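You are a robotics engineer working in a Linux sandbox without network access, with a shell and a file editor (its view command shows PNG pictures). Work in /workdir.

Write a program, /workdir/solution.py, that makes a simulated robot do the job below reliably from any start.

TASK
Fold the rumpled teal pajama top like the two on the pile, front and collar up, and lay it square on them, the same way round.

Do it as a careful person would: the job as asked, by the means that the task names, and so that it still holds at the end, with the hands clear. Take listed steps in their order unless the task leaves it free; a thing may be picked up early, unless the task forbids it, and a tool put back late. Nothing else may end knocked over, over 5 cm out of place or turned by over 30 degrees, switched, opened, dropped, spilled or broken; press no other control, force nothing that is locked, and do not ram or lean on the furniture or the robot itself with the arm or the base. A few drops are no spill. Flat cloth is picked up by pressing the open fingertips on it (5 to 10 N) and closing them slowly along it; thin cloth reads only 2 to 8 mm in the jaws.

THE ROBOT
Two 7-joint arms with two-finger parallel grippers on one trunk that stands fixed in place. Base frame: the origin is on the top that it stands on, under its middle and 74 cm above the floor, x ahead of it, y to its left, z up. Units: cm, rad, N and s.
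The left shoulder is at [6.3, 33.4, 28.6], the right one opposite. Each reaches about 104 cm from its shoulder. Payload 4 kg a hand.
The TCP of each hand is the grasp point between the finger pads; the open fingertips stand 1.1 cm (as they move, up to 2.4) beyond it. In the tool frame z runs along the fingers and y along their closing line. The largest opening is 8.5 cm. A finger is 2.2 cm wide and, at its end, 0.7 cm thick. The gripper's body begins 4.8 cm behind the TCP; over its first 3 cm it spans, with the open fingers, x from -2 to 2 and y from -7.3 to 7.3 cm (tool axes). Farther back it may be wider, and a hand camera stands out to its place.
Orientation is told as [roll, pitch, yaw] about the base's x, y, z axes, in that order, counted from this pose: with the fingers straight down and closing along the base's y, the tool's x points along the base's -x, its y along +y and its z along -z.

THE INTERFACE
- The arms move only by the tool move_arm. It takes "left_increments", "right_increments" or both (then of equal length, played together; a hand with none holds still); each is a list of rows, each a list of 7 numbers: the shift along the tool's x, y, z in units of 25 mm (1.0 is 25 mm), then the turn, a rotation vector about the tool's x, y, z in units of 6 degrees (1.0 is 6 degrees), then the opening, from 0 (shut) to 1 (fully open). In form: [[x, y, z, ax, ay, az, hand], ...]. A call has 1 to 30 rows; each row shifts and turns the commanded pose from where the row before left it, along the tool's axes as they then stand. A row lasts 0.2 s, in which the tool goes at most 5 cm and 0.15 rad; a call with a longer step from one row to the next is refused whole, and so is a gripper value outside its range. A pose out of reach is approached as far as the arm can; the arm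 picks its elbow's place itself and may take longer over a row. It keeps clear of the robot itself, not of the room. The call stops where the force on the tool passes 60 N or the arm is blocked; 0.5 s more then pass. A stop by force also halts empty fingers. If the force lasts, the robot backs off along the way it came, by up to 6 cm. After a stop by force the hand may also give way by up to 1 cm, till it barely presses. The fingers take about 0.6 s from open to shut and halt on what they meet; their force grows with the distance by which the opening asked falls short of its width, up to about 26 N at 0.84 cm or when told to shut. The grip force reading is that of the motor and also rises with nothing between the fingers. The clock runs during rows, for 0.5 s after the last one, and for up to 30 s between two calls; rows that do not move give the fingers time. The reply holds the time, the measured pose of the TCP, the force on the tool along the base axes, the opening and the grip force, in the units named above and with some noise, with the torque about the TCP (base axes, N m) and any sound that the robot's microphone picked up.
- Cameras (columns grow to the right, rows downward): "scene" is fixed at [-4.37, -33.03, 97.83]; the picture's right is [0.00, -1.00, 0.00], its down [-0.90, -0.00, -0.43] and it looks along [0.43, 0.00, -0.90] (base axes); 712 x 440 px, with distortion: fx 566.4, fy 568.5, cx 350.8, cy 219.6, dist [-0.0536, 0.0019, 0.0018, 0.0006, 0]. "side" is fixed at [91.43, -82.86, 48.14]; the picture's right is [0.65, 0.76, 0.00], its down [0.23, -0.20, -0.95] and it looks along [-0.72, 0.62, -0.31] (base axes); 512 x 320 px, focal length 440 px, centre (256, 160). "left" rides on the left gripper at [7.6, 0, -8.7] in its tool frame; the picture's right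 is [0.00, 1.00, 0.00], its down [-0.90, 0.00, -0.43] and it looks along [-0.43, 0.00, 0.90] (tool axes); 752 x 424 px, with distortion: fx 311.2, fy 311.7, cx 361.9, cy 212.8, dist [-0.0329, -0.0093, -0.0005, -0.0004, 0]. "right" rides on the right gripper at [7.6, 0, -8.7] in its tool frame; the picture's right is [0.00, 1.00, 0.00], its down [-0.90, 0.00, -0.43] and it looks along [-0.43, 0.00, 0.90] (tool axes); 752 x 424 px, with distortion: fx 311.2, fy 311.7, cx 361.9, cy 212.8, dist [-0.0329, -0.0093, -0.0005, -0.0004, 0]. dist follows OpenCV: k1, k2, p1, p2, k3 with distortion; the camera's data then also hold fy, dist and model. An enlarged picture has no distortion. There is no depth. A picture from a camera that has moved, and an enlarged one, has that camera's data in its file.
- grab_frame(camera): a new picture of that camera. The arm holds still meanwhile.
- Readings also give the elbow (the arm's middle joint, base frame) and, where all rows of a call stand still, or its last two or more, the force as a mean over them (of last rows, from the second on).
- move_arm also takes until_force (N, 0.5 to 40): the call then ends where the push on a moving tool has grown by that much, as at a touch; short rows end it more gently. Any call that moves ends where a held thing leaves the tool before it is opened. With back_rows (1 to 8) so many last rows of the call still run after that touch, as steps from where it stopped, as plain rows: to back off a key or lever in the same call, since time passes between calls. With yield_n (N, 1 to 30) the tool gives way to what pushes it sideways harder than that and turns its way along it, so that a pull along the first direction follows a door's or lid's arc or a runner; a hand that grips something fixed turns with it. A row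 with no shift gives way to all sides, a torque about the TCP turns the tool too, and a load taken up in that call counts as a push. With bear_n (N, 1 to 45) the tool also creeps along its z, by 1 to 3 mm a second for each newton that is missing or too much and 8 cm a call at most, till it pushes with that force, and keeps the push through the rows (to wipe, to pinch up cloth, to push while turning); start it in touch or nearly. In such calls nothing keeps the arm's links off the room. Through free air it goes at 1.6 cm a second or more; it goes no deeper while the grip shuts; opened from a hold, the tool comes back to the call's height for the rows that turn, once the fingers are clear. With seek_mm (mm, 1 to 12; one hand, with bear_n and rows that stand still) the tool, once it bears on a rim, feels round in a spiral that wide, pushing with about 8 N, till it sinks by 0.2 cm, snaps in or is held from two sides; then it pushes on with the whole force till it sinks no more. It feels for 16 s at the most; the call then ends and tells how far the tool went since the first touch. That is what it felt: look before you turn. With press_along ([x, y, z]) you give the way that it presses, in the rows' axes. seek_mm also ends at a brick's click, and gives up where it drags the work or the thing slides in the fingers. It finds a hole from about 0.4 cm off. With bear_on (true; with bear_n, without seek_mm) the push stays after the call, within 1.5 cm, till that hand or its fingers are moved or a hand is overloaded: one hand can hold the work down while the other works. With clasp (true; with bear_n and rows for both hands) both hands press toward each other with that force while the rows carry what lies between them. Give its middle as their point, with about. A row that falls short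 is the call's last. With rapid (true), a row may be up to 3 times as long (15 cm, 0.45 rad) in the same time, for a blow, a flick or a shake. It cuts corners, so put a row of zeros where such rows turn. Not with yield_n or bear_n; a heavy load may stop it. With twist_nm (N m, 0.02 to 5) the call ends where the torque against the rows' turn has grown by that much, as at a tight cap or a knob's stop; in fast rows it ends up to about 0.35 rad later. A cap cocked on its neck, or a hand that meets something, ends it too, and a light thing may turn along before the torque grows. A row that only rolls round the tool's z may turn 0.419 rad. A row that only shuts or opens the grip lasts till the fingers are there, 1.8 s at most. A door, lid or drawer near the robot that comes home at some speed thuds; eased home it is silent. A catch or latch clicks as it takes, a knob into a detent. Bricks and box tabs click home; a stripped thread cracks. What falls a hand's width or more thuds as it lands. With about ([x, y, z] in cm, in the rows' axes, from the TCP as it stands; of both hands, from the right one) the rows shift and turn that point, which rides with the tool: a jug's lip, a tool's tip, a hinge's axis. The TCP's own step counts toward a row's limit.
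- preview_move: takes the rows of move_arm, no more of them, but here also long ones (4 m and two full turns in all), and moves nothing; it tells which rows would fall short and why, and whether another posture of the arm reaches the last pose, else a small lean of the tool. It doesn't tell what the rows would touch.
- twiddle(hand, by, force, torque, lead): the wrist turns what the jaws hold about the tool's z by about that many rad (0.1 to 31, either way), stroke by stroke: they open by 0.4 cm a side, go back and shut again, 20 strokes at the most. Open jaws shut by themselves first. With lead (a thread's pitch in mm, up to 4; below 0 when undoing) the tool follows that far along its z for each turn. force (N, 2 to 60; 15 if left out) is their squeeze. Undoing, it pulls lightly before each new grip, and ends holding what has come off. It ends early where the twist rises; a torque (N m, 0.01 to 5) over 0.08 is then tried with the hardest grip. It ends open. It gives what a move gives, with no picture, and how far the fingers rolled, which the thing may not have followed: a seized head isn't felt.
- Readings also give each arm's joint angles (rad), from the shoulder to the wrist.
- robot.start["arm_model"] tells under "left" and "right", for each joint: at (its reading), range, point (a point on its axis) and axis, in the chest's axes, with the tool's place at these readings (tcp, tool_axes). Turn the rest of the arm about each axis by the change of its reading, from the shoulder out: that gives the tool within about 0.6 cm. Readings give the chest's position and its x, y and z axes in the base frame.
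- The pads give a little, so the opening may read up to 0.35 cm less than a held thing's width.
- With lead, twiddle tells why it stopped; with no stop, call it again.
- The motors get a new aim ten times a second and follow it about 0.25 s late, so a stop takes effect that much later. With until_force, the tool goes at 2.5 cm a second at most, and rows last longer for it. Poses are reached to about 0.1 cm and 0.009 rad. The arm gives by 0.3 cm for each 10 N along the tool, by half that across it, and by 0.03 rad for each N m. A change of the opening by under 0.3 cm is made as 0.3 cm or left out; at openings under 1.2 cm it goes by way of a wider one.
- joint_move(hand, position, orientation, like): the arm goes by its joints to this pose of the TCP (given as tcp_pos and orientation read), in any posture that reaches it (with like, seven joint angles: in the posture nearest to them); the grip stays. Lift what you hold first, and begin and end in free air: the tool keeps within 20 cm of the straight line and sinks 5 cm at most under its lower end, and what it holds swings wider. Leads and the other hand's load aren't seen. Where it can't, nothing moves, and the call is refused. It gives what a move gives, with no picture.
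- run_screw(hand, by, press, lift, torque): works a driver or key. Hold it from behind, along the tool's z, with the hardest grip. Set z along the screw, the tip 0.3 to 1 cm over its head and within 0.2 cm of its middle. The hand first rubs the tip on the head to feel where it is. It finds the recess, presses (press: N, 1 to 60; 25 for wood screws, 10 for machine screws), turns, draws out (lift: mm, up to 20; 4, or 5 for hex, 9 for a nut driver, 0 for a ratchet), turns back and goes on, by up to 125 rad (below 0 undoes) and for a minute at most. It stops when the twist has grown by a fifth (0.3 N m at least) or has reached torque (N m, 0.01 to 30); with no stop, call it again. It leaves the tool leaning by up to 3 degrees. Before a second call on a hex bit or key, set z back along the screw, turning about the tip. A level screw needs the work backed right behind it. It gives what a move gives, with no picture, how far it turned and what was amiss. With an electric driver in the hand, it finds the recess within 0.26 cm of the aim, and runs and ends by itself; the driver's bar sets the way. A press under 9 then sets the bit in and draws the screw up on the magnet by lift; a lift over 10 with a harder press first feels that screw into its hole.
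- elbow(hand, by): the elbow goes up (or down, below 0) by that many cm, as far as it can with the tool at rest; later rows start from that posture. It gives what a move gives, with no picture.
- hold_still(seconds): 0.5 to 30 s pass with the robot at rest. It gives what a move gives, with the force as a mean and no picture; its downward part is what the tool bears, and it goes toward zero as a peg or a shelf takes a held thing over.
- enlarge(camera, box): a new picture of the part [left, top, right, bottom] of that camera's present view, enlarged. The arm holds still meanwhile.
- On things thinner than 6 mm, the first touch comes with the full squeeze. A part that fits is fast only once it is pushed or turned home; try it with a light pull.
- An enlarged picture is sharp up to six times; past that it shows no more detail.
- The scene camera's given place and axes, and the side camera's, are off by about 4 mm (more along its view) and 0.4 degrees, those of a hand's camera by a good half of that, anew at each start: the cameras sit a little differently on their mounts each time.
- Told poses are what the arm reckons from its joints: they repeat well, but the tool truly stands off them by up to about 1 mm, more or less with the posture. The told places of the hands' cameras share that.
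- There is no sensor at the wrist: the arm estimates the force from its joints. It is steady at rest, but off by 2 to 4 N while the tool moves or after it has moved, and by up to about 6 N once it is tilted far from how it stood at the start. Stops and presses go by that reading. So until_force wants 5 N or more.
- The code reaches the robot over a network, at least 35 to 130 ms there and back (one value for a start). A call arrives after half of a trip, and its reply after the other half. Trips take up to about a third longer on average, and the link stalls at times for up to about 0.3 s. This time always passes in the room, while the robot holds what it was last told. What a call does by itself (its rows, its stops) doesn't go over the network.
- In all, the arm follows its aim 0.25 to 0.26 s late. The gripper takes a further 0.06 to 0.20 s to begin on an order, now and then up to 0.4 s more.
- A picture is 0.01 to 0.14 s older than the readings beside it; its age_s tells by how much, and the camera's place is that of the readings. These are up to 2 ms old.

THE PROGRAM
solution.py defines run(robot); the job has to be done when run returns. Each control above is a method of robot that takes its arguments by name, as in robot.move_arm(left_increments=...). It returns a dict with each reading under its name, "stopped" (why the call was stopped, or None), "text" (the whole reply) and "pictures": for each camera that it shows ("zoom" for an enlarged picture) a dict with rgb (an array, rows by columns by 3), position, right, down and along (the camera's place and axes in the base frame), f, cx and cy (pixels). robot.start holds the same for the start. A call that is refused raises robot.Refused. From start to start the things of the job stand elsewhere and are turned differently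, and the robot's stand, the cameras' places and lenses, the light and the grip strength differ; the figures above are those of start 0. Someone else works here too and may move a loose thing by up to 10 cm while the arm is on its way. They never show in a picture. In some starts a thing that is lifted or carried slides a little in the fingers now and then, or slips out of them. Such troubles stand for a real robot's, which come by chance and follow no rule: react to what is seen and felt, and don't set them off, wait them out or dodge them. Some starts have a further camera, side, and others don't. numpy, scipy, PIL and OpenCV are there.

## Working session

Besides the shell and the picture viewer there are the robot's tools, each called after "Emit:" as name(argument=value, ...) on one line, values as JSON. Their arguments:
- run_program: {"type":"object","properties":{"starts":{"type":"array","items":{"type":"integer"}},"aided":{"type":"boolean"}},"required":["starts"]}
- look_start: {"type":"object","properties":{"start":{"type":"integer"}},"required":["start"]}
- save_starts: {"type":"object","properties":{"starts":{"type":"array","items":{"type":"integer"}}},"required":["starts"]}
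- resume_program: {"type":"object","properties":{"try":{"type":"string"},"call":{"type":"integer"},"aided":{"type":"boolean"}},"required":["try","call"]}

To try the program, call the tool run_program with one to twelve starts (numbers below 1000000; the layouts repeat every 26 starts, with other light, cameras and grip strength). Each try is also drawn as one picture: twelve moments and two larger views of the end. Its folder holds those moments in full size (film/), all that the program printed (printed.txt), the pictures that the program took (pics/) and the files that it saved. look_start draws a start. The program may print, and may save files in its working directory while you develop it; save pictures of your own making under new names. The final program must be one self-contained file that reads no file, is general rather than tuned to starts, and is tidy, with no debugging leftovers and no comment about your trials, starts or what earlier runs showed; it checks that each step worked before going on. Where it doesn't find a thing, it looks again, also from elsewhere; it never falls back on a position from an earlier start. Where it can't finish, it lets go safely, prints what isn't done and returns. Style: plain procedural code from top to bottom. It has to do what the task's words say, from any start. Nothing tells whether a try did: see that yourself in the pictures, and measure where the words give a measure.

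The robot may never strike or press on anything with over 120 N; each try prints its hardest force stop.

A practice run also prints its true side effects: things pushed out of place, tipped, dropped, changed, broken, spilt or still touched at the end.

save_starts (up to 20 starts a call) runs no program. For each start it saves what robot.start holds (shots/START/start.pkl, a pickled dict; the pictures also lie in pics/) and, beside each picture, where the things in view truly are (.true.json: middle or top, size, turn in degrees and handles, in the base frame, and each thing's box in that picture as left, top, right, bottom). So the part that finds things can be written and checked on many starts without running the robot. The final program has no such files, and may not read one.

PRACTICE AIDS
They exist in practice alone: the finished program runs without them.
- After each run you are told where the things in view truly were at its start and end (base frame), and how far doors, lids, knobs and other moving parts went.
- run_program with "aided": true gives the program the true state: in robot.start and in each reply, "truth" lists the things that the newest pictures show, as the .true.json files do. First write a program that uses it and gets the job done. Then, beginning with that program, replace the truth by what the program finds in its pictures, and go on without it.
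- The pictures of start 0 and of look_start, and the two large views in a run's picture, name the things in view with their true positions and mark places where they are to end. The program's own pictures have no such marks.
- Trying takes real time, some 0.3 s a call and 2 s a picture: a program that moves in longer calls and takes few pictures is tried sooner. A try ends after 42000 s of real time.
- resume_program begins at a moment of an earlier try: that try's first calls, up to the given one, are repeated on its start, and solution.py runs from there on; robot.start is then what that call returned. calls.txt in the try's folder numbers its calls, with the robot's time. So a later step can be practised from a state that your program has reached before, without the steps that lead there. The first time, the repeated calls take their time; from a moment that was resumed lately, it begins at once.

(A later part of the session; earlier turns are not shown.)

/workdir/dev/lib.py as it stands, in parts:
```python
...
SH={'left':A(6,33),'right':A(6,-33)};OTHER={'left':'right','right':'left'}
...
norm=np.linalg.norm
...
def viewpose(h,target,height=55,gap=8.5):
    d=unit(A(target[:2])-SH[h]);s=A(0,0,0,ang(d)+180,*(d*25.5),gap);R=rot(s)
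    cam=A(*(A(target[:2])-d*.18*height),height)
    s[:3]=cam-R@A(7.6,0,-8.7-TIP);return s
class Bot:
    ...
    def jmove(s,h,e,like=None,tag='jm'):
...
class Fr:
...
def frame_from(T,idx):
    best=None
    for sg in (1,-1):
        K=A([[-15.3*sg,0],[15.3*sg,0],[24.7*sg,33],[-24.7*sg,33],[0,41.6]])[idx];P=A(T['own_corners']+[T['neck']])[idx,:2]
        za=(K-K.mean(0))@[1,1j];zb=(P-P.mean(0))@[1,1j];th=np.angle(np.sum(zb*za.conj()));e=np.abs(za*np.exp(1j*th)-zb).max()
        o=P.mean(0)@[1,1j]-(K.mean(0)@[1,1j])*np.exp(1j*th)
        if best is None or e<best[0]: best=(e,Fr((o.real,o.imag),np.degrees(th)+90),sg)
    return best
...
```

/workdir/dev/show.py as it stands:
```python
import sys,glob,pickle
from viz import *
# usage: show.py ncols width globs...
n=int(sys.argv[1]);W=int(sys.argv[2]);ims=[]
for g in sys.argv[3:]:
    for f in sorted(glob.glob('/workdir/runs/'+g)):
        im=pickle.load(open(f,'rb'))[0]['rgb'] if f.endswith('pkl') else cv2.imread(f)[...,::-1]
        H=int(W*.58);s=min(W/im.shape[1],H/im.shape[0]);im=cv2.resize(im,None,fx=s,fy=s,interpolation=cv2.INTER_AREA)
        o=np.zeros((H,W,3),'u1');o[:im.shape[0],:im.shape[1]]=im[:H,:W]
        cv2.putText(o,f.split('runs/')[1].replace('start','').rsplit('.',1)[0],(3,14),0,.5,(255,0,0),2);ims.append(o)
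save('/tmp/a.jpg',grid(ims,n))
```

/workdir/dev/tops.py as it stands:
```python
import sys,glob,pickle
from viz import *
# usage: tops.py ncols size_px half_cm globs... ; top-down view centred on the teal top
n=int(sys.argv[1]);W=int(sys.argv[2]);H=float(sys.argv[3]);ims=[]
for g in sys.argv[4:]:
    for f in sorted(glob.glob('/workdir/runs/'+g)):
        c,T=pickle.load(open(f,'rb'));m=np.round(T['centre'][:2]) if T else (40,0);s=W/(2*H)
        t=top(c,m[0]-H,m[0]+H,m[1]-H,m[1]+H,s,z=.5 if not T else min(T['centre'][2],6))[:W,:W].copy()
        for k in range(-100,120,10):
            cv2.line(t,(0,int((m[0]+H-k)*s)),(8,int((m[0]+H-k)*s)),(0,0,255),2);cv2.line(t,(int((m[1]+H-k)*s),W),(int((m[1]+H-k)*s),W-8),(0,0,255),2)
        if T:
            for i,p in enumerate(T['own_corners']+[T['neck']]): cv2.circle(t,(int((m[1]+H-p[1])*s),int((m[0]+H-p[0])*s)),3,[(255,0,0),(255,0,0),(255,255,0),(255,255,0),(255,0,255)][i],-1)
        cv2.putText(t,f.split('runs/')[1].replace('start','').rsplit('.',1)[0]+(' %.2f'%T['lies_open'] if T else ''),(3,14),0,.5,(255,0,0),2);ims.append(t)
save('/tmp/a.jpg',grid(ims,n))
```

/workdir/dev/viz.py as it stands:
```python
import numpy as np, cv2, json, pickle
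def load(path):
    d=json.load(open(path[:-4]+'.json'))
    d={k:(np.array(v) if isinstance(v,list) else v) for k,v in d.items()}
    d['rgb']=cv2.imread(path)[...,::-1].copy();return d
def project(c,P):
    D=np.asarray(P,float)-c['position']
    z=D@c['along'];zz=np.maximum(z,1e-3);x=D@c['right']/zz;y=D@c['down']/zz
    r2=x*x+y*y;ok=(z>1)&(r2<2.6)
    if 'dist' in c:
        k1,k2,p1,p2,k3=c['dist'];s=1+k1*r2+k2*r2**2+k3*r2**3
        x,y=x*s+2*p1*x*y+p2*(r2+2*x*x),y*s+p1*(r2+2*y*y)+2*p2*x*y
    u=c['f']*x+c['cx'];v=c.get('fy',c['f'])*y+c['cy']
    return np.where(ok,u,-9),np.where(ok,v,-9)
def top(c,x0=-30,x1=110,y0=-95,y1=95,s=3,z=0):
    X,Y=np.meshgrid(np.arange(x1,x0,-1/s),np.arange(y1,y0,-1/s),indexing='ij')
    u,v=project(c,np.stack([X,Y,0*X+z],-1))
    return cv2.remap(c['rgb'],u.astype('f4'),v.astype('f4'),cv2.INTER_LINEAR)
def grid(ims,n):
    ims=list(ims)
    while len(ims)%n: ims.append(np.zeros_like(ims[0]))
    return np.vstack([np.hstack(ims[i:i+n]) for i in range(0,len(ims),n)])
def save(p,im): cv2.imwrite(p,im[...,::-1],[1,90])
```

View /workdir/runs/011_start18/film.png

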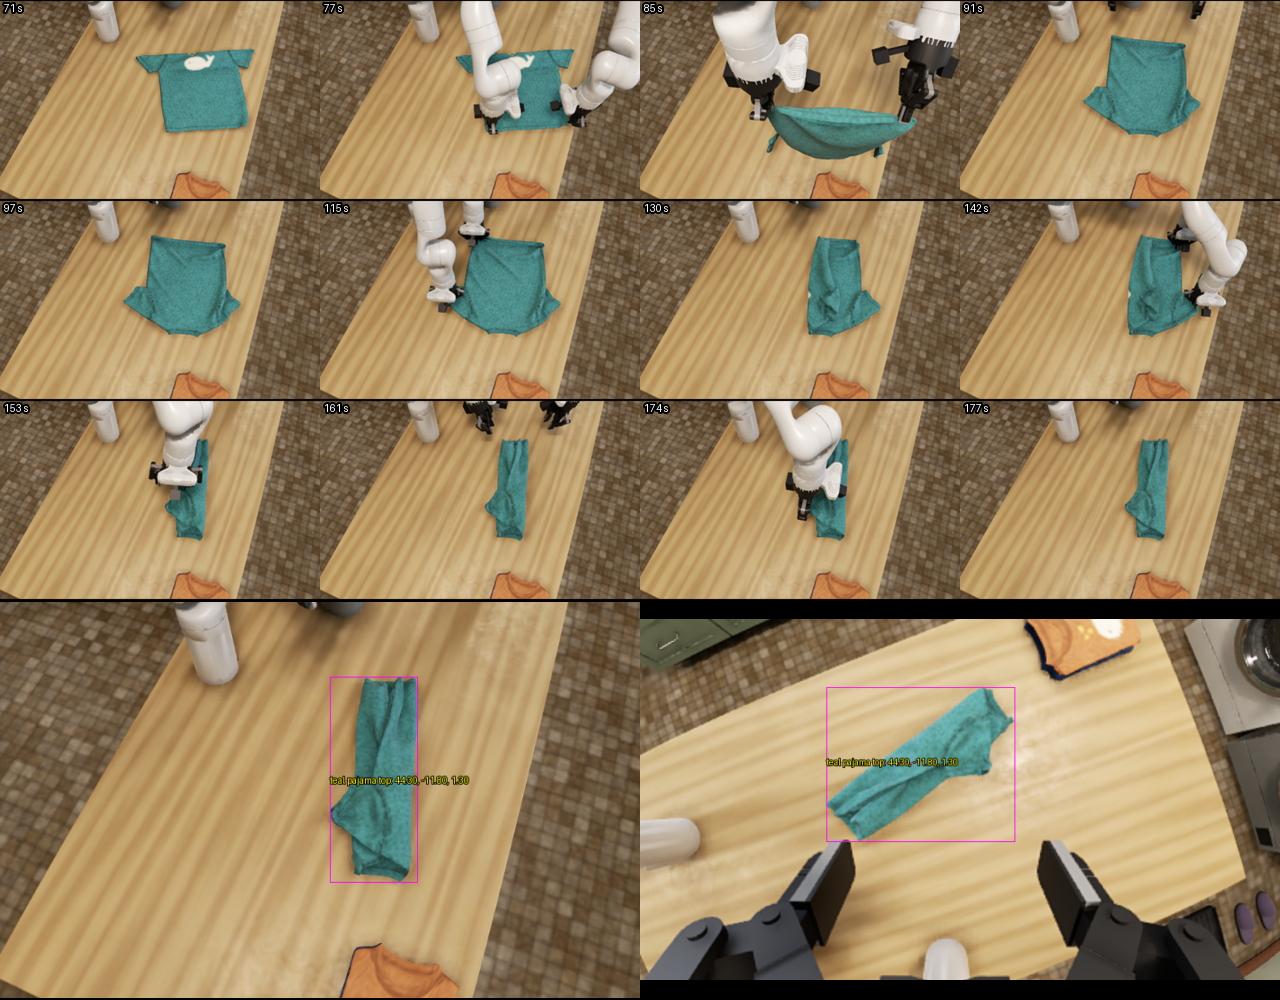

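```bash
cd /workdir/dev; cat > core.py <<'E'
from types import SimpleNamespace

import cv2
import numpy as np
from numpy.linalg import norm
from scipy.spatial.transform import Rotation

HANDS = ("left", "right")
OTHER = {"left": "right", "right": "left"}
SHOULDER = {"left": np.array([6.0, 33.0, 28.6]), "right": np.array([6.0, -33.0, 28.6])}
POST = np.array([5.0, 0.0])
UPPER_ARM, FOREARM, HAND, TIP = 42.1, 31.4, 33.3, 2.33
DOWN = np.diag([-1.0, 1.0, -1.0])
OPEN = 8.5


def unit(v):
    return np.asarray(v, float) / max(norm(v), 1e-9)


def way(degrees):
    return np.array([np.cos(np.radians(degrees)), np.sin(np.radians(degrees))])


def angle(v):
    return np.degrees(np.arctan2(v[1], v[0]))


def nearest(a, reference, period=180):
    return (a - reference + period / 2) % period - period / 2 + reference


def bearing(hand, p):
    return angle(np.asarray(p[:2]) - SHOULDER[hand][:2])


def tool_axes(pose):
    lean = Rotation.from_rotvec([pose[6], -pose[5], 0], degrees=True)
    return (lean * Rotation.from_euler("z", pose[3], degrees=True)).as_matrix() @ DOWN


def tcp(pose):
    return pose[:3] - TIP * tool_axes(pose)[:, 2]


def read_pose(reply, hand, gap, yaw=None):
    axes = Rotation.from_euler("xyz", reply[hand + "_orientation"]).as_matrix() @ DOWN
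    tip = np.array(reply[hand + "_tcp_pos"]) + TIP * axes[:, 2]
    lean = unit(axes[:2, 2]) * np.degrees(np.arccos(np.clip(-axes[2, 2], -1, 1)))
    upright = Rotation.from_rotvec([lean[1], -lean[0], 0], degrees=True).as_matrix().T @ axes @ DOWN
    if yaw is None:
        roll = np.degrees(reply[hand + "_joint angles"][6])
        yaw = bearing(hand, tip) + 180 + (roll if hand == "right" else -roll)
    return np.array([*tip, nearest(angle(upright[:, 0]), yaw, 360), gap, *lean])


def arm_shape(hand, point, leans):
    """For each lean: how far the arm is past its limits, and points along its links."""
    size = np.radians(norm(leans, axis=1))[:, None]
    axis = np.hstack([np.radians(leans) * np.sinc(size / np.pi), -np.cos(size)])
    wrist = point[:3] - HAND * axis
    arm = wrist - SHOULDER[hand]
    span, out = norm(arm, axis=1), norm(arm[:, :2], axis=1) + 1e-6
    d = np.clip(span, 20, 73)
    rise = np.arctan2(out, arm[:, 2]) - np.arccos((d * d + UPPER_ARM**2 - FOREARM**2) / (2 * d * UPPER_ARM))
    elbow = SHOULDER[hand] + UPPER_ARM * np.column_stack([arm[:, :2] * (np.sin(rise) / out)[:, None], np.cos(rise)])
    bend = np.degrees(np.arccos(np.clip(np.sum((wrist - elbow) * axis, 1) / norm(wrist - elbow, axis=1), -1, 1)))
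    links = [elbow + (wrist - elbow) * t for t in (0, 0.33, 0.67, 1)] + [point[:3] - axis * t for t in (23, 13)]
    links = np.stack(links, 1)
    post = norm(links[:, :, :2] - POST, axis=2).min(1)
    own = norm(links[:, 4:, :2] - SHOULDER[hand][:2], axis=2).min(1)
    excess = np.maximum.reduce([27.5 - span, span - 70.5, (bend - 106) / 3, 14 - out, 13 - post, 15 - own, 0 * span])
    return excess, links


LEANS = np.array([[0, 0]] + [r * way(a) for r in range(5, 70, 5) for a in range(0, 360, 15)], float)


def choose_leans(points, before=None, level=False):
    """Leans that keep the arms within their limits and apart; and what is still amiss, in cm."""
    options, cost, excess, links = {}, {}, {}, {}
    for hand, point in points.items():
        options[hand] = np.outer(np.arange(-60, 61, 3.0), way(point[3])) if level else LEANS
        excess[hand], links[hand] = arm_shape(hand, point, options[hand])
        cost[hand] = np.sum(options[hand] ** 2, 1) / 400 + 5 * excess[hand]
        if before:
            cost[hand] += np.sum((options[hand] - before[hand]) ** 2, 1) / 400
    if len(points) == 1:
        best = np.argmin(cost[hand])
        return {hand: options[hand][best]}, excess[hand][best]
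    few = {hand: np.argsort(cost[hand])[:100] for hand in HANDS}
    a, b = (links[hand][few[hand]].reshape(-1, 3) for hand in HANDS)
    apart = np.sqrt(np.maximum(np.sum(a * a, 1)[:, None] + np.sum(b * b, 1) - 2 * a @ b.T, 0))
    crowd = np.maximum(19 - apart.reshape(len(few["left"]), 6, -1, 6).min((1, 3)), 0)
    total = cost["left"][few["left"], None] + cost["right"][few["right"]] + 2 * crowd
    i, j = np.unravel_index(np.argmin(total), total.shape)
    best = {"left": few["left"][i], "right": few["right"][j]}
    return {h: options[h][best[h]] for h in HANDS}, crowd[i, j] / 2 + sum(excess[h][best[h]] for h in HANDS)


def play(rig, poses, step=4.5, **options):
    """Takes the hands through their lists of poses together. True if they got to the end."""
    count = len(next(iter(poses.values())))
    rows = {hand: [] for hand in poses}
    now = {hand: rig.pose[hand] for hand in poses}
    track = {hand: [] for hand in poses}
    for k in range(count):
        change = [poses[hand][k] - now[hand] for hand in poses]
        turn = 24 if options.get("rapid") else 8
        n = int(max(max(norm(c[:3]) / step + norm(c[5:]) / 90, (abs(c[3]) + norm(c[5:])) / turn) for c in change)) + 1
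        for hand in poses:
            for pose in np.linspace(now[hand], poses[hand][k], n + 1)[1:]:
                axes = tool_axes(now[hand])
                shift = axes.T @ (tcp(pose) - tcp(now[hand])) / 2.5
                spin = Rotation.from_matrix(axes.T @ tool_axes(pose)).as_rotvec(degrees=True) / 6
                rows[hand].append([*shift.tolist(), *spin.tolist(), float(np.clip(pose[4] / OPEN, 0, 1))])
                track[hand].append(pose)
                now[hand] = pose
    for first in range(0, len(rows[hand]), 30):
        rig.reply = rig.robot.move_arm(**{h + "_increments": rows[h][first:first + 30] for h in poses}, **options)
        aim = {h: track[h][first:first + 30][-1] for h in poses}
        real = {h: read_pose(rig.reply, h, aim[h][4], aim[h][3]) for h in poses}
        short = rig.reply["stopped"] or "out of reach" in rig.reply["text"] or any(norm(real[h][:3] - aim[h][:3]) > 2 for h in poses)
        rig.pose.update(real if short else aim)
        if short:
            return False
    return True


def glide(rig, paths, **options):
    """Moves along lists of points [x, y, z, yaw, gap], with the leans that the arms need."""
    now = {hand: rig.pose[hand] for hand in paths}
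    poses = {hand: [] for hand in paths}
    for k in range(len(next(iter(paths.values())))):
        start = {hand: now[hand][:5] for hand in paths}
        n = int(max(norm(paths[hand][k][:3] - start[hand][:3]) for hand in paths) / 13) + 1
        for i in range(1, n + 1):
            points = {hand: start[hand] + (paths[hand][k] - start[hand]) * i / n for hand in paths}
            leans, _ = choose_leans(points, {hand: now[hand][5:] for hand in paths})
            for hand in paths:
                now[hand] = np.array([*points[hand], *leans[hand]])
                poses[hand].append(now[hand])
    return play(rig, poses, **options)


def shifted(pose, shift=(0, 0), rise=0.0, gap=None):
    return pose + [shift[0], shift[1], rise, 0, 0 if gap is None else gap - pose[4], 0, 0]


def finger_yaw(hand, p, inward, turn=0):
    """The yaw that closes the fingers along `inward` and leaves the wrist room for a later turn."""
    return nearest(angle(inward) + 90, bearing(hand, p) + 180 - turn / 2)
E
cat > dbg.py <<'E'
import time,pickle,os
import numpy as np
from types import SimpleNamespace
np.set_printoptions(suppress=True,linewidth=200)
class Spy:
    """wraps the robot, logs calls"""
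    def __init__(s,robot):
        s._r=robot;s.log=open('log.txt','a');s.start=robot.start;s.Refused=robot.Refused;s.truth=robot.start.get('truth');s.t=robot.start.get('time',0) or 0;s.n=0;s.k=0;s.pile=None;s.seen(robot.start)
    def say(s,*a): print(*a,file=s.log,flush=True)
    def seen(s,r):
        s.truth=r.get('truth') or s.truth
        for t in s.truth or []:
            if t['name'].startswith('folded') and t['centre'][2]>2: s.pile=t
    def shirt(s):
        for t in s.truth or []:
            if t['name'].startswith('teal'): return t
    def __getattr__(s,name):
        f=getattr(s._r,name)
        def g(**kw):
            t=time.time()
            try: r=f(**kw)
            except s.Refused as e: s.say('REFUSED',name,e);raise
            s.seen(r)
            if name=='preview_move': return r
            s.k+=1
            if name in('grab_frame','enlarge'):
                s.n+=1;c=list(r['pictures'].values())[0];T=s.shirt();pickle.dump((c,T),open(f"p{s.n:02d}_{kw['camera']}.pkl",'wb'))
                s.say(f"#{s.k} pic p{s.n:02d} {kw['camera']}",*([T['own_corners'],'neck',T['neck'],'open',T['lies_open'],'top',T['top_z']] if T else []));return r
            hs=[h for h in('left','right') if h+'_increments' in kw or kw.get('hand')==h]
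            n=len(kw.get(hs[0]+'_increments',[])) if hs else 0
            s.say(f"#{s.k} {name} t={r['time']:.1f} (+{r['time']-s.t:.1f}, {n} rows) real {time.time()-t:.0f}s",r['stopped'] or '');s.t=r['time']
            for h in hs: s.say('    ',h[0],r[h+'_tcp_pos'],np.degrees(r[h+'_orientation']).round(),'F',r[h+'_force'],'gap',r[h+'_finger_gap'],r[h+'_grasp_force'],'q',np.round(r[h+'_joint angles'],1))
            for l in r['text'].split('\n'):
                if not l.startswith(('left_','right_','time','chest')) and 'joints allow a turn' not in l: s.say('     !',l[:250])
            return r
        return g
def startno(): return int(os.getcwd().split('start')[-1].split('_')[0])
E
cd ..; cat > solution.py <<'E'
import sys; sys.path.insert(0,'/workdir/dev')
from core import *
from dbg import *
import lib
A=lib.A
def pinch(rig,G,depth=2.,gap=3.,z0=0,mode=0,turn=0):
    pts={h:A(*(p+n*(depth-gap/2)),z0+.15,finger_yaw(h,p,n,turn),gap) for h,(p,n) in G.items()}
    leans,bad=choose_leans(pts,level=True);rig.robot.say('pinch',leans,bad)
    P={h:A(*pts[h],*leans[h]) for h in G}
    for h in G: P[h][2]+=1.1*np.sin(np.radians(norm(leans[h])))-.06
    glide(rig,{h:[shifted(P[h],rise=14)[:5]] for h in G},rapid=True,step=9)
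    play(rig,{h:[shifted(P[h],rise=r) for r in (6,1.6,.7,0)] for h in G})
    if mode==0: W=[(.05,2.),(.4,1.),(.8,0),(1,0)]
    if mode==1: W=[(.3,1.3),(1,0)]
    play(rig,{h:[shifted(P[h],G[h][1]*gap/2*t,.05*t,g) for t,g in W] for h in G})
def arc(pose,q,z1,H,dyaw=0,n=6):
    return [A(*(pose[:2]+(q-pose[:2])*(1-np.cos(t))/2),pose[2]+(z1-pose[2])*t/np.pi+H*np.sin(t),pose[3]+dyaw*t/np.pi,0) for t in np.linspace(0,np.pi,n+1)[1:]]
def letgo(P,n): return [P+[*(n*.6),.1,0,1.5],P+[*(n*1.4),.3,0,3],P+[*(n*1.6),.6,0,3],P+[*(n*2.5),4,0,3],P+[*(n*2.5),12,0,3]]
def look(rig,c,h='right',height=55):
    b=lib.Bot(SimpleNamespace(start=rig.reply,joint_move=rig.robot.joint_move,move_arm=rig.robot.move_arm,Refused=rig.robot.Refused));b.say=lambda *a:0
    o=OTHER[h]
    b.jmove(o,lib.viewpose(o,lib.SH[o]+way(40 if o=='left' else -40)*45,42,3));b.jmove(h,lib.viewpose(h,c,height,3))
    rig.reply=rig.robot.move_arm(**{h+'_increments':[[0,0,0,0,0,0,1]]})
    rig.pose={k:read_pose(rig.reply,k,8.5 if k==h else 3) for k in HANDS};rig.robot.grab_frame(camera=h)
def run(robot):
    robot=Spy(robot);r=robot.hold_still(seconds=.5)
    rig=SimpleNamespace(robot=robot,reply=r,pose={h:read_pose(r,h,8.5) for h in HANDS})
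    robot.grab_frame(camera='right');T=robot.shirt()
    err,F,sg=lib.frame_from(T,[0,1,4]);robot.say('frame',err,F.o,F.hd)
    for s in (1,-1):
        K=A(robot.shirt()['own_corners'])[:,:2]
        if s==1: idx=max((2,3),key=lambda i:K[i]@F.ex);hi=3-idx
        else: idx=5-idx;hi=1-hi
        cn=unit(-s*F.ex*.84+F.ey*.54)
        ce=K[idx]-cn*.7+unit(-s*F.ex*.54-F.ey*.84)*2.5
        he=K[hi]+F.ey*1.6+s*F.ex*.3
        pinch(rig,{'left':(he,-s*F.ex),'right':(ce,cn)},mode=0 if s==1 else 1)
        W={}
        for h,n,dy in (('left',-s*F.ex,0),('right',cn,s*40)):
            P=rig.pose[h];d=(P[:2]-F(s*9.7,0))@F.ex
            w=arc(P,P[:2]-2*d*F.ex+s*F.ex*.8,1.4,abs(d)*.75,dy);W[h]=w+letgo(w[-1],-s*F.ex)
        glide(rig,W)
        look(rig,(50,-15))
    K=A(robot.shirt()['own_corners'])[:,:2];b0=(K[:2].mean(0)-F.o)@F.ey-.3
    pinch(rig,{'left':(F(-7,b0),F.ey),'right':(F(7,b0),F.ey)},z0=.1)
    W={}
    for h in HANDS:
        P=rig.pose[h];d=(F(0,19.4)-P[:2])@F.ey
        w=arc(P,P[:2]+(2*d-1.5)*F.ey,2.4,d*.75);W[h]=w+letgo(w[-1],F.ey)
    glide(rig,W)
    look(rig,(58,-20))
    pile=robot.pile or dict(centre=[84,-31],yaw=46);robot.say(pile);P=lib.Fr(pile['centre'][:2],pile['yaw']+90)
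    pinch(rig,{'right':(F(0,19.4),F.ey)},depth=3,gap=4,z0=.2)
    y=rig.pose['right'][3];y2=nearest(P.hd+90,y)
    end=P(0,-11.45+3);Lh=20;s0=end+P.ey*(Lh+3)
    glide(rig,{'right':[A(*F(0,26),10,y,0),A(*F(0,34),20,y,0),A(*F(0,40),Lh+7,y,0),A(*s0,Lh+7,y2,0)]},step=3)
    robot.grab_frame(camera='side');robot.grab_frame(camera='scene')
    e=A(*end,5.6,y2,0)
    glide(rig,{'right':[A(*(s0-P.ey*2),Lh+4.5,y2,0),A(*(s0-P.ey*8),Lh,y2,0),A(*(end+P.ey*2),8,y2,0),e]+letgo(e,-P.ey)},step=3)
    look(rig,(78,-28),height=45)
E
python - <<'E'
import sys; sys.path.insert(0,'/workdir/dev')
from core import *
import time
t=time.time()
for pl,pr in [([29,1,0,61],[22,-11,0,241]),([60,-16,2,61],[53,-28,2,241]),([19,-17,0,151],[39,-36,0,151]),([23,-9,0,151],[54,-15,0,151]),([30,7,0,90],[30,-7,0,270])]:
    print(choose_leans({'left':np.array(pl,float),'right':np.array(pr,float)},level=True),choose_leans({'left':np.array(pl,float),'right':np.array(pr,float)}))
print(time.time()-t)
E
```

```text
({'left': array([-11.63543089, -20.99087297]), 'right': array([-0., -0.])}, np.float64(0.0)) ({'left': array([ -6.47047613, -24.14814566]), 'right': array([0., 0.])}, np.float64(0.0))
({'left': array([-13.08985975, -23.61473209]), 'right': array([-0., -0.])}, np.float64(0.5686097356977058)) ({'left': array([-1.8369702e-15, -1.0000000e+01]), 'right': array([10.60660172, 10.60660172])}, np.float64(0.0))
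({'left': array([-13.11929561,   7.2721443 ]), 'right': array([-0.,  0.])}, np.float64(0.0)) ({'left': array([-12.99038106,   7.5       ]), 'right': array([0., 0.])}, np.float64(0.0))
({'left': array([-0.,  0.]), 'right': array([-0.,  0.])}, np.float64(0.0)) ({'left': array([0., 0.]), 'right': array([0., 0.])}, np.float64(0.0))
({'left': array([-7.34788079e-16, -1.20000000e+01]), 'right': array([2.20436424e-15, 1.20000000e+01])}, np.float64(0.0)) ({'left': array([-2.58819045, -9.65925826]), 'right': array([-7.5       , 12.99038106])}, np.float64(0.0))
0.040451765060424805
```

```bash
cd /workdir; sed -i 's/cn,s\*40/cn,s*60/' solution.py
```

```text
(no output)
```

Emit:
resume_program(try="010_start18", call=27, aided=true)

```text
start 18: the program ran to its end; ended at 185 s after 37 calls; force stops 0; side effects: none; picture: runs/012_start18/film.png
truly, at the start (base frame, cm): teal pajama top middle [59.6, -45.7, 2.2], its own corners (two of the hem, then the upper outer ends) [[63.8, -49.3, 0.3], [58.9, -45.5, 0.2], [63.9, -40.1, 0.1], [50.9, -54.4, 0.2]], the middle of its top edge [54.5, -42.9, 0.2], 22% lying open
truly, at the end (base frame, cm): teal pajama top middle [84.7, -28.9, 5.9], its own corners (two of the hem, then the upper outer ends) [[76.2, -27.5, 4.9], [82.3, -17.0, 1.7], [82.0, -27.4, 6.3], [82.3, -24.8, 6.5]], the middle of its top edge [80.4, -23.9, 4.3], 26% lying open; folded pajama top middle [84.2, -30.8, 3.1], turned 46.0 degrees; folded pajama top middle [83.6, -30.4, 1.0], turned 44.0 degrees
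```

```bash
cd /workdir/dev; cat ../runs/012_start18/log.txt | cut -c1-170 | grep -v '^     [lr] .*gap [38]\.' ; python tops.py 3 500 26 '012_*/p0[1-4]*' '012_*/p07*';cp /tmp/a.jpg /tmp/b.jpg; python show.py 1 500 '012_*/p0[56]*'; python -c "
import cv2,numpy as np
a=cv2.imread('/tmp/a.jpg');b=cv2.imread('/tmp/b.jpg');b[500:,1000:]=cv2.resize(a,(500,500));cv2.imwrite('/tmp/a.jpg',b)"
```

```text
#1 hold_still t=98.0 (+1.1, 0 rows) real 1s 
#2 pic p01 right [[16.5, -17.3, 1.6], [32.0, 8.3, 1.9], [58.5, 1.3, 0.2], [39.2, -38.1, 0.1]] neck [59.4, -22.9, 0.2] open 0.89 top 2.5
frame 1.429502691899189 [23.80095952 -3.97901036] -28.677503546749833
pinch {'left': array([-15.79202369,   8.63782308]), 'right': array([-2.87098067,  5.26853585])} 0.0
#3 move_arm t=102.3 (+4.3, 12 rows) real 3s 
#4 move_arm t=104.6 (+2.3, 5 rows) real 10s 
#5 move_arm t=106.4 (+1.8, 4 rows) real 15s 
     l [19.22, -16.95, 2.83] [  0. -18. 151.] F [0.5, -2.5, 3.9] gap 0.24 14.6 q [-1.6 -1.1 -2.4  1.3 -0.8  1.4 -0.1]
     r [39.13, -35.45, 2.75] [  0.  -6. 118.] F [-0.2, -3.1, 1.5] gap 0.28 7.8 q [-0.1  0.6  0.1  2.2 -0.3  0.4 -0.6]
#6 move_arm t=110.7 (+4.3, 18 rows) real 33s 
     r [49.87, -15.51, 15.74] [  0.   0. 179.] F [-0.1, 0.0, -0.8] gap 2.95 0.0 q [ 0.4  0.5 -0.   1.6  0.   1.  -0.4]
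#7 joint_move t=116.2 (+5.5, 0 rows) real 5s 
#8 joint_move t=118.9 (+2.7, 0 rows) real 2s 
     r [37.96, -19.88, 43.92] [  -0.   25. -158.] F [1.9, -1.6, -1.0] gap 2.95 0.0 q [ 0.3 -0.2 -0.1  1.7 -0.   1.2  0.1]
#9 move_arm t=121.0 (+2.1, 1 rows) real 2s 
#10 pic p02 right [[19.2, -7.5, 1.3], [29.6, 8.7, 1.5], [58.6, 1.4, 0.2], [50.6, -16.6, 2.2]] neck [59.3, -23.0, 0.2] open 0.76 top 2.7
pinch {'left': array([-0.,  0.]), 'right': array([-0., -0.])} 0.0
#11 move_arm t=124.1 (+3.1, 8 rows) real 2s 
#12 move_arm t=125.7 (+1.6, 5 rows) real 6s 
#13 move_arm t=126.6 (+0.9, 2 rows) real 10s 
     l [30.15, 6.55, 2.68] [  0.   0. 151.] F [1.1, 0.8, 3.8] gap 0.32 11.9 q [ 0.4  0.7 -0.6  2.1  0.8  0.5 -1.1]
     r [56.35, -0.03, 2.79] [   0.    0. -176.] F [0.8, -0.1, 2.9] gap 0.2 40.7 q [ 0.5  1.  -0.1  1.2  0.1  0.9 -0.6]
#14 move_arm t=131.6 (+5.0, 18 rows) real 44s 
     r [46.55, -17.98, 15.67] [  0.   0. 124.] F [1.4, -1.7, -0.5] gap 2.95 0.1 q [ 0.4  0.5  0.1  1.8 -0.1  0.9 -1.3]
#15 joint_move t=135.8 (+4.2, 0 rows) real 3s 
#16 joint_move t=140.2 (+4.4, 0 rows) real 4s 
     r [37.9, -19.96, 43.88] [   0.   25. -158.] F [1.8, 0.2, -1.8] gap 2.95 0.0 q [ 0.4 -0.2 -0.   1.7 -0.   1.2  0. ]
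#17 move_arm t=141.6 (+1.4, 1 rows) real 1s 
#18 pic p03 right [[19.1, -7.6, 1.3], [27.1, 6.9, 0.9], [48.8, -18.2, 2.9], [50.9, -16.5, 1.5]] neck [59.3, -22.8, 0.2] open 0.62 top 4.3
pinch {'left': array([-11.51709745, -21.05603159]), 'right': array([-0., -0.])} 0.04268026359177313
#19 move_arm t=145.2 (+3.6, 10 rows) real 3s 
#20 move_arm t=146.8 (+1.6, 5 rows) real 5s 
#21 move_arm t=148.5 (+1.7, 4 rows) real 18s 
     l [27.11, 3.43, 2.88] [ 0. 24. 61.] F [-0.5, 0.9, 4.9] gap 0.36 30.1 q [ 0.1  0.8 -0.8  2.2  0.5  0.2  0.9]
     r [19.84, -9.62, 2.84] [  -0.    0. -119.] F [-0.5, -0.6, 4.7] gap 0.28 11.8 q [ 0.9  0.5 -0.2  2.4  0.4  0.2 -0.4]
#22 move_arm t=154.1 (+5.6, 21 rows) real 49s 
     r [55.75, -29.65, 16.72] [   3.   10. -118.] F [0.8, -0.5, -0.2] gap 2.95 0.1 q [-0.2  0.5 -0.2  1.7 -0.   0.8  1.1]
#23 joint_move t=159.2 (+5.1, 0 rows) real 4s 
#24 joint_move t=162.9 (+3.7, 0 rows) real 3s 
     r [45.37, -23.12, 43.8] [   0.   25. -166.] F [1.0, -1.3, -2.3] gap 2.95 0.0 q [-0.  -0.1 -0.2  1.6 -0.   1.2  0. ]
#25 move_arm t=164.2 (+1.3, 1 rows) real 1s 
#26 pic p04 right [[56.0, -27.7, 2.9], [65.4, -13.4, 0.2], [49.1, -18.6, 2.0], [50.7, -16.3, 1.2]] neck [58.9, -22.6, 0.2] open 0.32 top 4.5
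{'name': 'folded pajama top', 'centre': [84.2, -30.8, 3.1], 'size': [18.9, 22.9, 2.1], 'yaw': 46.0, 'tilt': 0, 'foot_top_z': [2.1, 4.2]}
pinch {'right': array([-0., -0.])} 0.0
#27 move_arm t=166.8 (+2.6, 6 rows) real 2s 
     r [41.47, -13.87, 16.74] [   4.    4. -119.] F [-0.1, -0.6, -0.8] gap 4.07 0.1 q [ 0.2  0.4 -0.4  1.9  0.2  0.8  0.4]
#28 move_arm t=168.3 (+1.5, 5 rows) real 6s 
     r [41.73, -13.79, 2.87] [   0.    0. -119.] F [1.1, -1.6, 1.7] gap 4.07 0.5 q [ 0.3  0.7 -0.3  2.   0.3  0.5  0.3]
#29 move_arm t=169.7 (+1.4, 4 rows) real 16s 
     r [43.44, -14.69, 2.91] [   0.    0. -119.] F [-0.7, -0.7, 1.9] gap 0.41 14.4 q [ 0.3  0.7 -0.3  2.   0.3  0.5  0.3]
#30 move_arm t=174.3 (+4.6, 19 rows) real 47s 
     r [73.34, -20.68, 29.41] [   7.    7. -133.] F [0.5, -1.2, -1.5] gap 0.41 14.3 q [ 0.1  0.9 -0.3  0.6  0.2  1.5  0.5]
#31 pic p05 side [[73.2, -27.8, 4.6], [76.1, -16.2, 4.6], [76.3, -22.7, 17.2], [77.6, -20.5, 15.6]] neck [77.9, -22.1, 7.8] open 0.12 top 28.7
#32 pic p06 scene [[73.8, -27.8, 4.6], [76.7, -15.9, 4.6], [76.4, -22.8, 17.3], [77.7, -20.6, 15.6]] neck [78.1, -22.2, 7.9] open 0.13 top 28.7
#33 move_arm t=180.3 (+6.0, 23 rows) real 73s 
#34 joint_move t=181.1 (+0.8, 0 rows) real 1s 
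#35 joint_move t=183.9 (+2.8, 0 rows) real 2s 
#36 move_arm t=185.3 (+1.4, 1 rows) real 1s 
#37 pic p07 right [[76.2, -27.5, 4.9], [82.3, -17.0, 1.7], [82.0, -27.4, 6.3], [82.3, -24.8, 6.5]] neck [80.4, -23.9, 4.3] open 0.26 top 10.2
```

View /tmp/a.jpg

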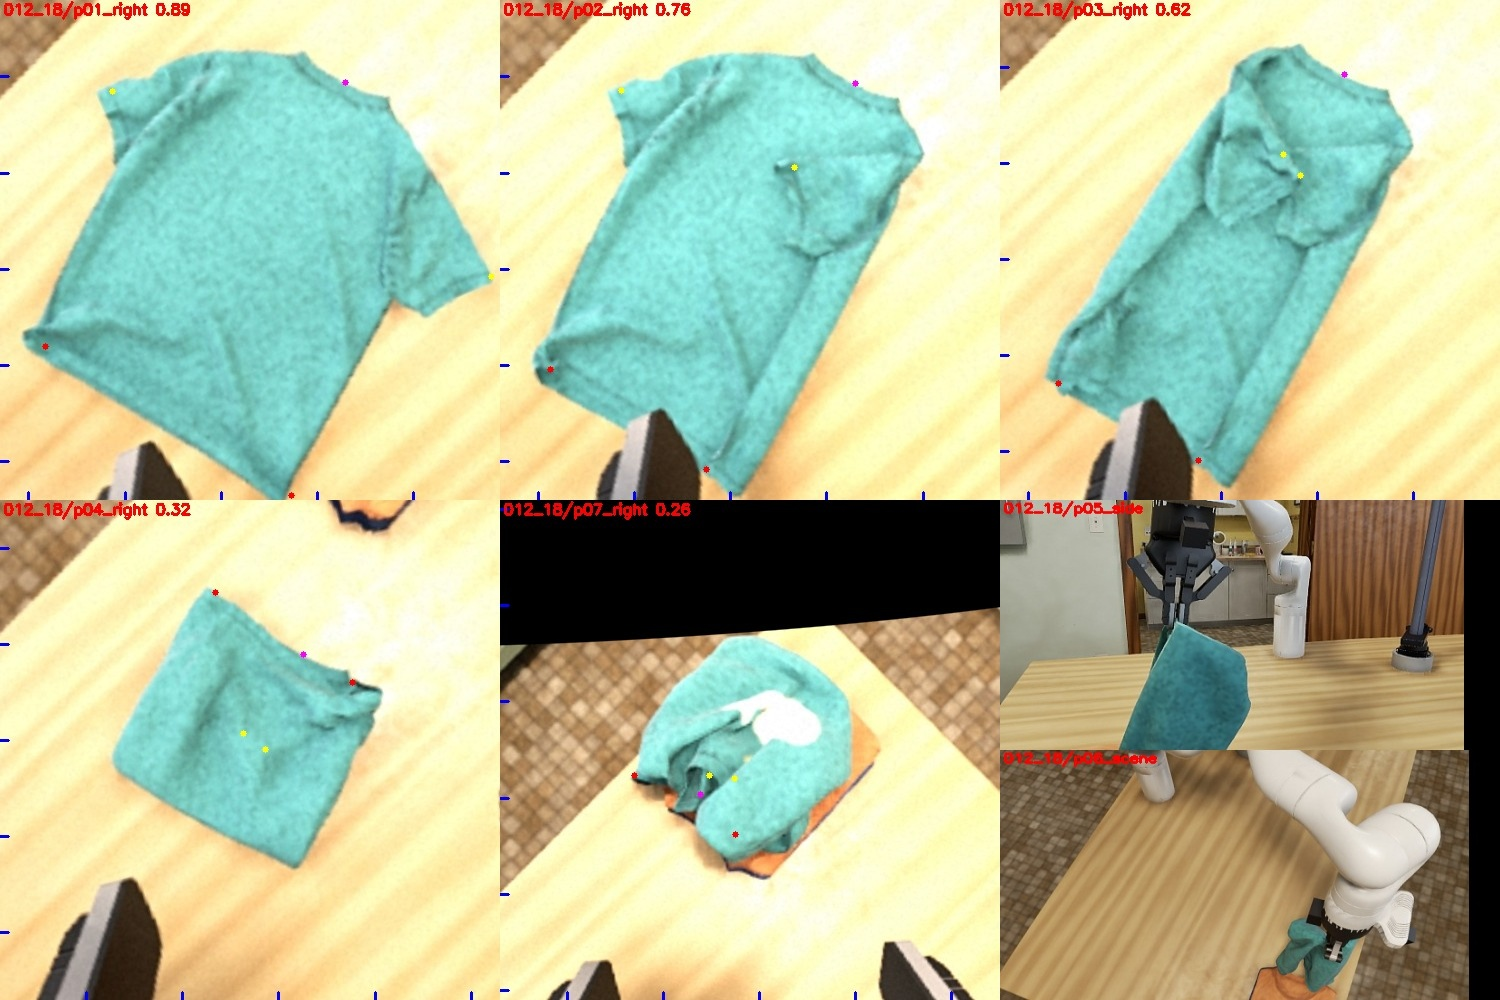

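```bash
cd /workdir; python - <<'E'
s=open('solution.py').read()
a=s.index("def run(robot):")
open('dev/exp.py','w').write(s[:a]+'''
def begin(robot):
    robot=Spy(robot);r=robot.hold_still(seconds=.5)
    return robot,SimpleNamespace(robot=robot,reply=r,pose={h:read_pose(r,h,r[h+'_finger_gap']) for h in HANDS})
def snap(rig,p,h='left'):
    for c in ('side',h): rig.robot.grab_frame(camera=c)
def aimcam(rig,h,cam,target):
    """place the camera of hand h at cam looking at target"""
    z=unit(A(target)-A(cam));r=unit(np.cross(z,[0,0,1]));d=np.cross(z,r)
    C=np.array([r,d,z]).T;M=np.array([[0,1,0],[-.9,0,-.436],[-.436,0,.9]]).T;R=C@M.T
    pos=A(cam)-R@A(7.6,0,-8.7)
    try:
        rig.reply=rig.robot.joint_move(hand=h,position=pos.tolist(),orientation=Rotation.from_matrix(R@DOWN).as_euler('xyz').tolist());rig.pose[h]=read_pose(rig.reply,h,3)
    except rig.robot.Refused: pass
''')
open('solution.py','w').write('''import sys; sys.path.insert(0,'/workdir/dev')
from exp import *
def run(robot):
    robot,rig=begin(robot)
    robot.grab_frame(camera='right');T=robot.shirt()
    err,F,sg=lib.frame_from(T,[0,1,4]);F.o=F(-.3,-.9)
    for s in (-1,1):
        K=A(robot.shirt()['own_corners'])[:,:2];idx=3 if s==1 else 2
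        cn=unit(-s*F.ex*.84+F.ey*.54) if s==1 else F.ex
        ce=K[idx]-cn*.7+(unit(-s*F.ex*.54-F.ey*.84)*2.5 if s==1 else -F.ey*2)
        he=F(s*15.5,2.2)
        pinch(rig,{'left':(he,-s*F.ex),'right':(ce,cn)},mode=1,depth=2.3)
        W={}
        for h,q,dy,H in (('left',F(s*4.9,2.2),0,3.5),('right',F(-s*.5,30.5),60 if s==1 else -30,8)):
            w=arc(rig.pose[h],q,1.4,H,dy);W[h]=w+letgo(w[-1],-s*F.ex)
        glide(rig,W)
        look(rig,(50,-15))
    K=A(robot.shirt()['own_corners'])[:,:2];b0=(K[:2].mean(0)-F.o)@F.ey-.3;robot.say('b0',b0)
    pinch(rig,{'left':(F(-6.5,b0),F.ey),'right':(F(6.5,b0),F.ey)},z0=.1,depth=2.3,mode=1)
    W={}
    for h in HANDS:
        P=rig.pose[h];d=34.3-(P[:2]-F.o)@F.ey
        w=arc(P,P[:2]+d*F.ey,2.4,13);W[h]=w+letgo(w[-1],F.ey)
    glide(rig,W)
    look(rig,(58,-20));aimcam(rig,'left',(60,15,25),(84,-31,12))
    P=lib.Fr([84.2,-30.8],136);N=A(robot.shirt()['neck'][:2])
    pinch(rig,{'right':(N,-F.ey)},depth=4.5,gap=5,z0=.2,turn=-20)
    y=rig.pose['right'][3];y2=y+nearest(P.hd-F.hd-180,0,360)
    end=P(0,10.35-4.5);Lh=17.5;s0=end-P.ey*(Lh+3);p=rig.pose['right'][:2]
    glide(rig,{'right':[A(*(p-F.ey*2),8,y,0),A(*(p-F.ey*8),16,y,0),A(*(p-F.ey*15),Lh+7,y,0),A(*s0,Lh+7.5,y2,0)]},step=3)
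    snap(rig,0)
    e=A(*end,5.8,y2,0)
    glide(rig,{'right':[A(*(s0+P.ey*2),Lh+4.5,y2,0),A(*(s0+P.ey*9),Lh-1,y2,0)]},step=3);snap(rig,0)
    glide(rig,{'right':[A(*(end-P.ey*2),8,y2,0),e]+letgo(e,P.ey)},step=3)
    look(rig,(82,-30),height=42)
''')
E
```

```text
(no output)
```

Emit:
resume_program(try="010_start18", call=27, aided=true)

```text
start 18: the program ran to its end; ended at 184 s after 42 calls; force stops 0; side effects: none; picture: runs/013_start18/film.png
truly, at the start (base frame, cm): teal pajama top middle [59.6, -45.7, 2.2], its own corners (two of the hem, then the upper outer ends) [[63.8, -49.3, 0.3], [58.9, -45.5, 0.2], [63.9, -40.1, 0.1], [50.9, -54.4, 0.2]], the middle of its top edge [54.5, -42.9, 0.2], 22% lying open
truly, at the end (base frame, cm): teal pajama top middle [48.0, -17.1, 1.5], its own corners (two of the hem, then the upper outer ends) [[52.1, -24.8, 2.1], [55.8, -15.9, 3.4], [47.6, -21.5, 2.0], [52.9, -15.5, 1.3]], the middle of its top edge [58.6, -22.2, 0.2], 27% lying open; folded pajama top middle [84.2, -30.8, 3.1], turned 46.0 degrees; folded pajama top middle [83.6, -30.4, 1.0], turned 44.0 degrees
```

```bash
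cd /workdir/dev; cat ../runs/013_start18/log.txt | cut -c1-170 | grep -v '^     [lr] .*gap [238]\.' | tail -32; python tops.py 3 500 26 '013_*/p0[2-4]*'; cp /tmp/a.jpg /tmp/b.jpg; python show.py 3 500 '013_*/p0[678]*'; python -c "
import cv2,numpy as np
cv2.imwrite('/tmp/a.jpg',np.vstack([cv2.imread('/tmp/b.jpg'),cv2.imread('/tmp/a.jpg')]))"
```

```text
#20 move_arm t=144.1 (+1.9, 5 rows) real 12s 
#21 move_arm t=145.1 (+1.0, 2 rows) real 19s 
     l [28.65, 2.38, 3.12] [ 0. 27. 61.] F [-1.5, 0.2, 3.6] gap 0.24 41.0 q [-0.   0.9 -0.8  2.2  0.5  0.3  1. ]
     r [21.7, -9.94, 2.91] [   0.    0. -118.] F [-0.8, -0.3, 6.5] gap 0.48 19.9 q [ 0.9  0.5 -0.1  2.4  0.3  0.2 -0.2]
#22 move_arm t=150.2 (+5.1, 18 rows) real 86s 
#23 joint_move t=154.6 (+4.4, 0 rows) real 4s 
#24 joint_move t=157.9 (+3.3, 0 rows) real 3s 
#25 move_arm t=159.2 (+1.3, 1 rows) real 1s 
#26 pic p04 right [[52.0, -24.8, 2.2], [55.8, -15.8, 3.5], [47.6, -21.6, 2.0], [52.9, -15.5, 1.3]] neck [58.9, -22.5, 0.2] open 0.27 top 5.2
REFUSED joint_move it found no way there; nothing moved
pinch {'right': array([-0., -0.])} 0.0
#27 move_arm t=161.8 (+2.6, 6 rows) real 2s 
     r [56.85, -21.57, 16.67] [   3.    3. -119.] F [0.6, 0.0, -0.9] gap 4.96 0.0 q [ 0.   0.6 -0.3  1.5  0.2  0.9  0.7]
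#28 move_arm t=163.4 (+1.6, 5 rows) real 12s 
     r [57.03, -21.49, 2.62] [  -0.    0. -118.] F [1.2, -2.1, 0.5] gap 4.96 0.1 q [ 0.1  0.8 -0.2  1.6  0.2  0.8  0.7]
#29 move_arm t=165.5 (+2.1, 4 rows) real 33s 
     r [54.86, -20.34, 2.7] [   0.   -0. -118.] F [1.4, -1.9, 0.6] gap 0.0 29.9 q [ 0.1  0.8 -0.2  1.6  0.2  0.7  0.6]
#30 move_arm t=172.1 (+6.6, 30 rows) real 24s 
     r [85.22, -36.36, 26.91] [  22.   19. -127.] F [0.7, -0.6, -2.0] gap 0.0 29.0 q [-0.1  0.9 -0.2  0.7  0.1  1.   0.9]
#31 move_arm t=173.4 (+1.3, 4 rows) real 2s 
     r [93.17, -40.75, 26.59] [  36.   29. -124.] F [-0.4, -1.1, -0.4] gap 0.0 29.9 q [-0.2  1.  -0.2  0.7  0.1  0.7  0.9]
#32 pic p05 side [[52.1, -24.8, 2.1], [55.8, -15.9, 3.4], [47.6, -21.5, 2.0], [52.9, -15.5, 1.3]] neck [58.6, -22.2, 0.2] open 0.27 top 5.2
#33 pic p06 left [[52.1, -24.8, 2.1], [55.8, -15.9, 3.4], [47.6, -21.5, 2.0], [52.9, -15.5, 1.3]] neck [58.6, -22.2, 0.2] open 0.27 top 5.2
#34 move_arm t=175.3 (+1.9, 6 rows) real 2s 
     r [87.35, -34.51, 18.57] [  19.   17. -131.] F [0.9, -1.3, -0.7] gap 0.0 29.8 q [-0.1  1.1 -0.1  0.6  0.1  1.1  0.8]
#35 pic p07 side [[52.1, -24.8, 2.1], [55.8, -15.9, 3.4], [47.6, -21.5, 2.0], [52.9, -15.5, 1.3]] neck [58.6, -22.2, 0.2] open 0.27 top 5.2
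#36 pic p08 left [[52.1, -24.8, 2.1], [55.8, -15.9, 3.4], [47.6, -21.5, 2.0], [52.9, -15.5, 1.3]] neck [58.6, -22.2, 0.2] open 0.27 top 5.2
#37 move_arm t=179.2 (+3.9, 15 rows) real 3s 
#38 joint_move t=180.0 (+0.8, 0 rows) real 1s 
#39 joint_move t=182.4 (+2.4, 0 rows) real 2s 
#40 move_arm t=183.9 (+1.5, 1 rows) real 1s 
#41 pic p09 right [[52.1, -24.8, 2.1], [55.8, -15.9, 3.4], [47.6, -21.5, 2.0], [52.9, -15.5, 1.3]] neck [58.6, -22.2, 0.2] open 0.27 top 5.2
```

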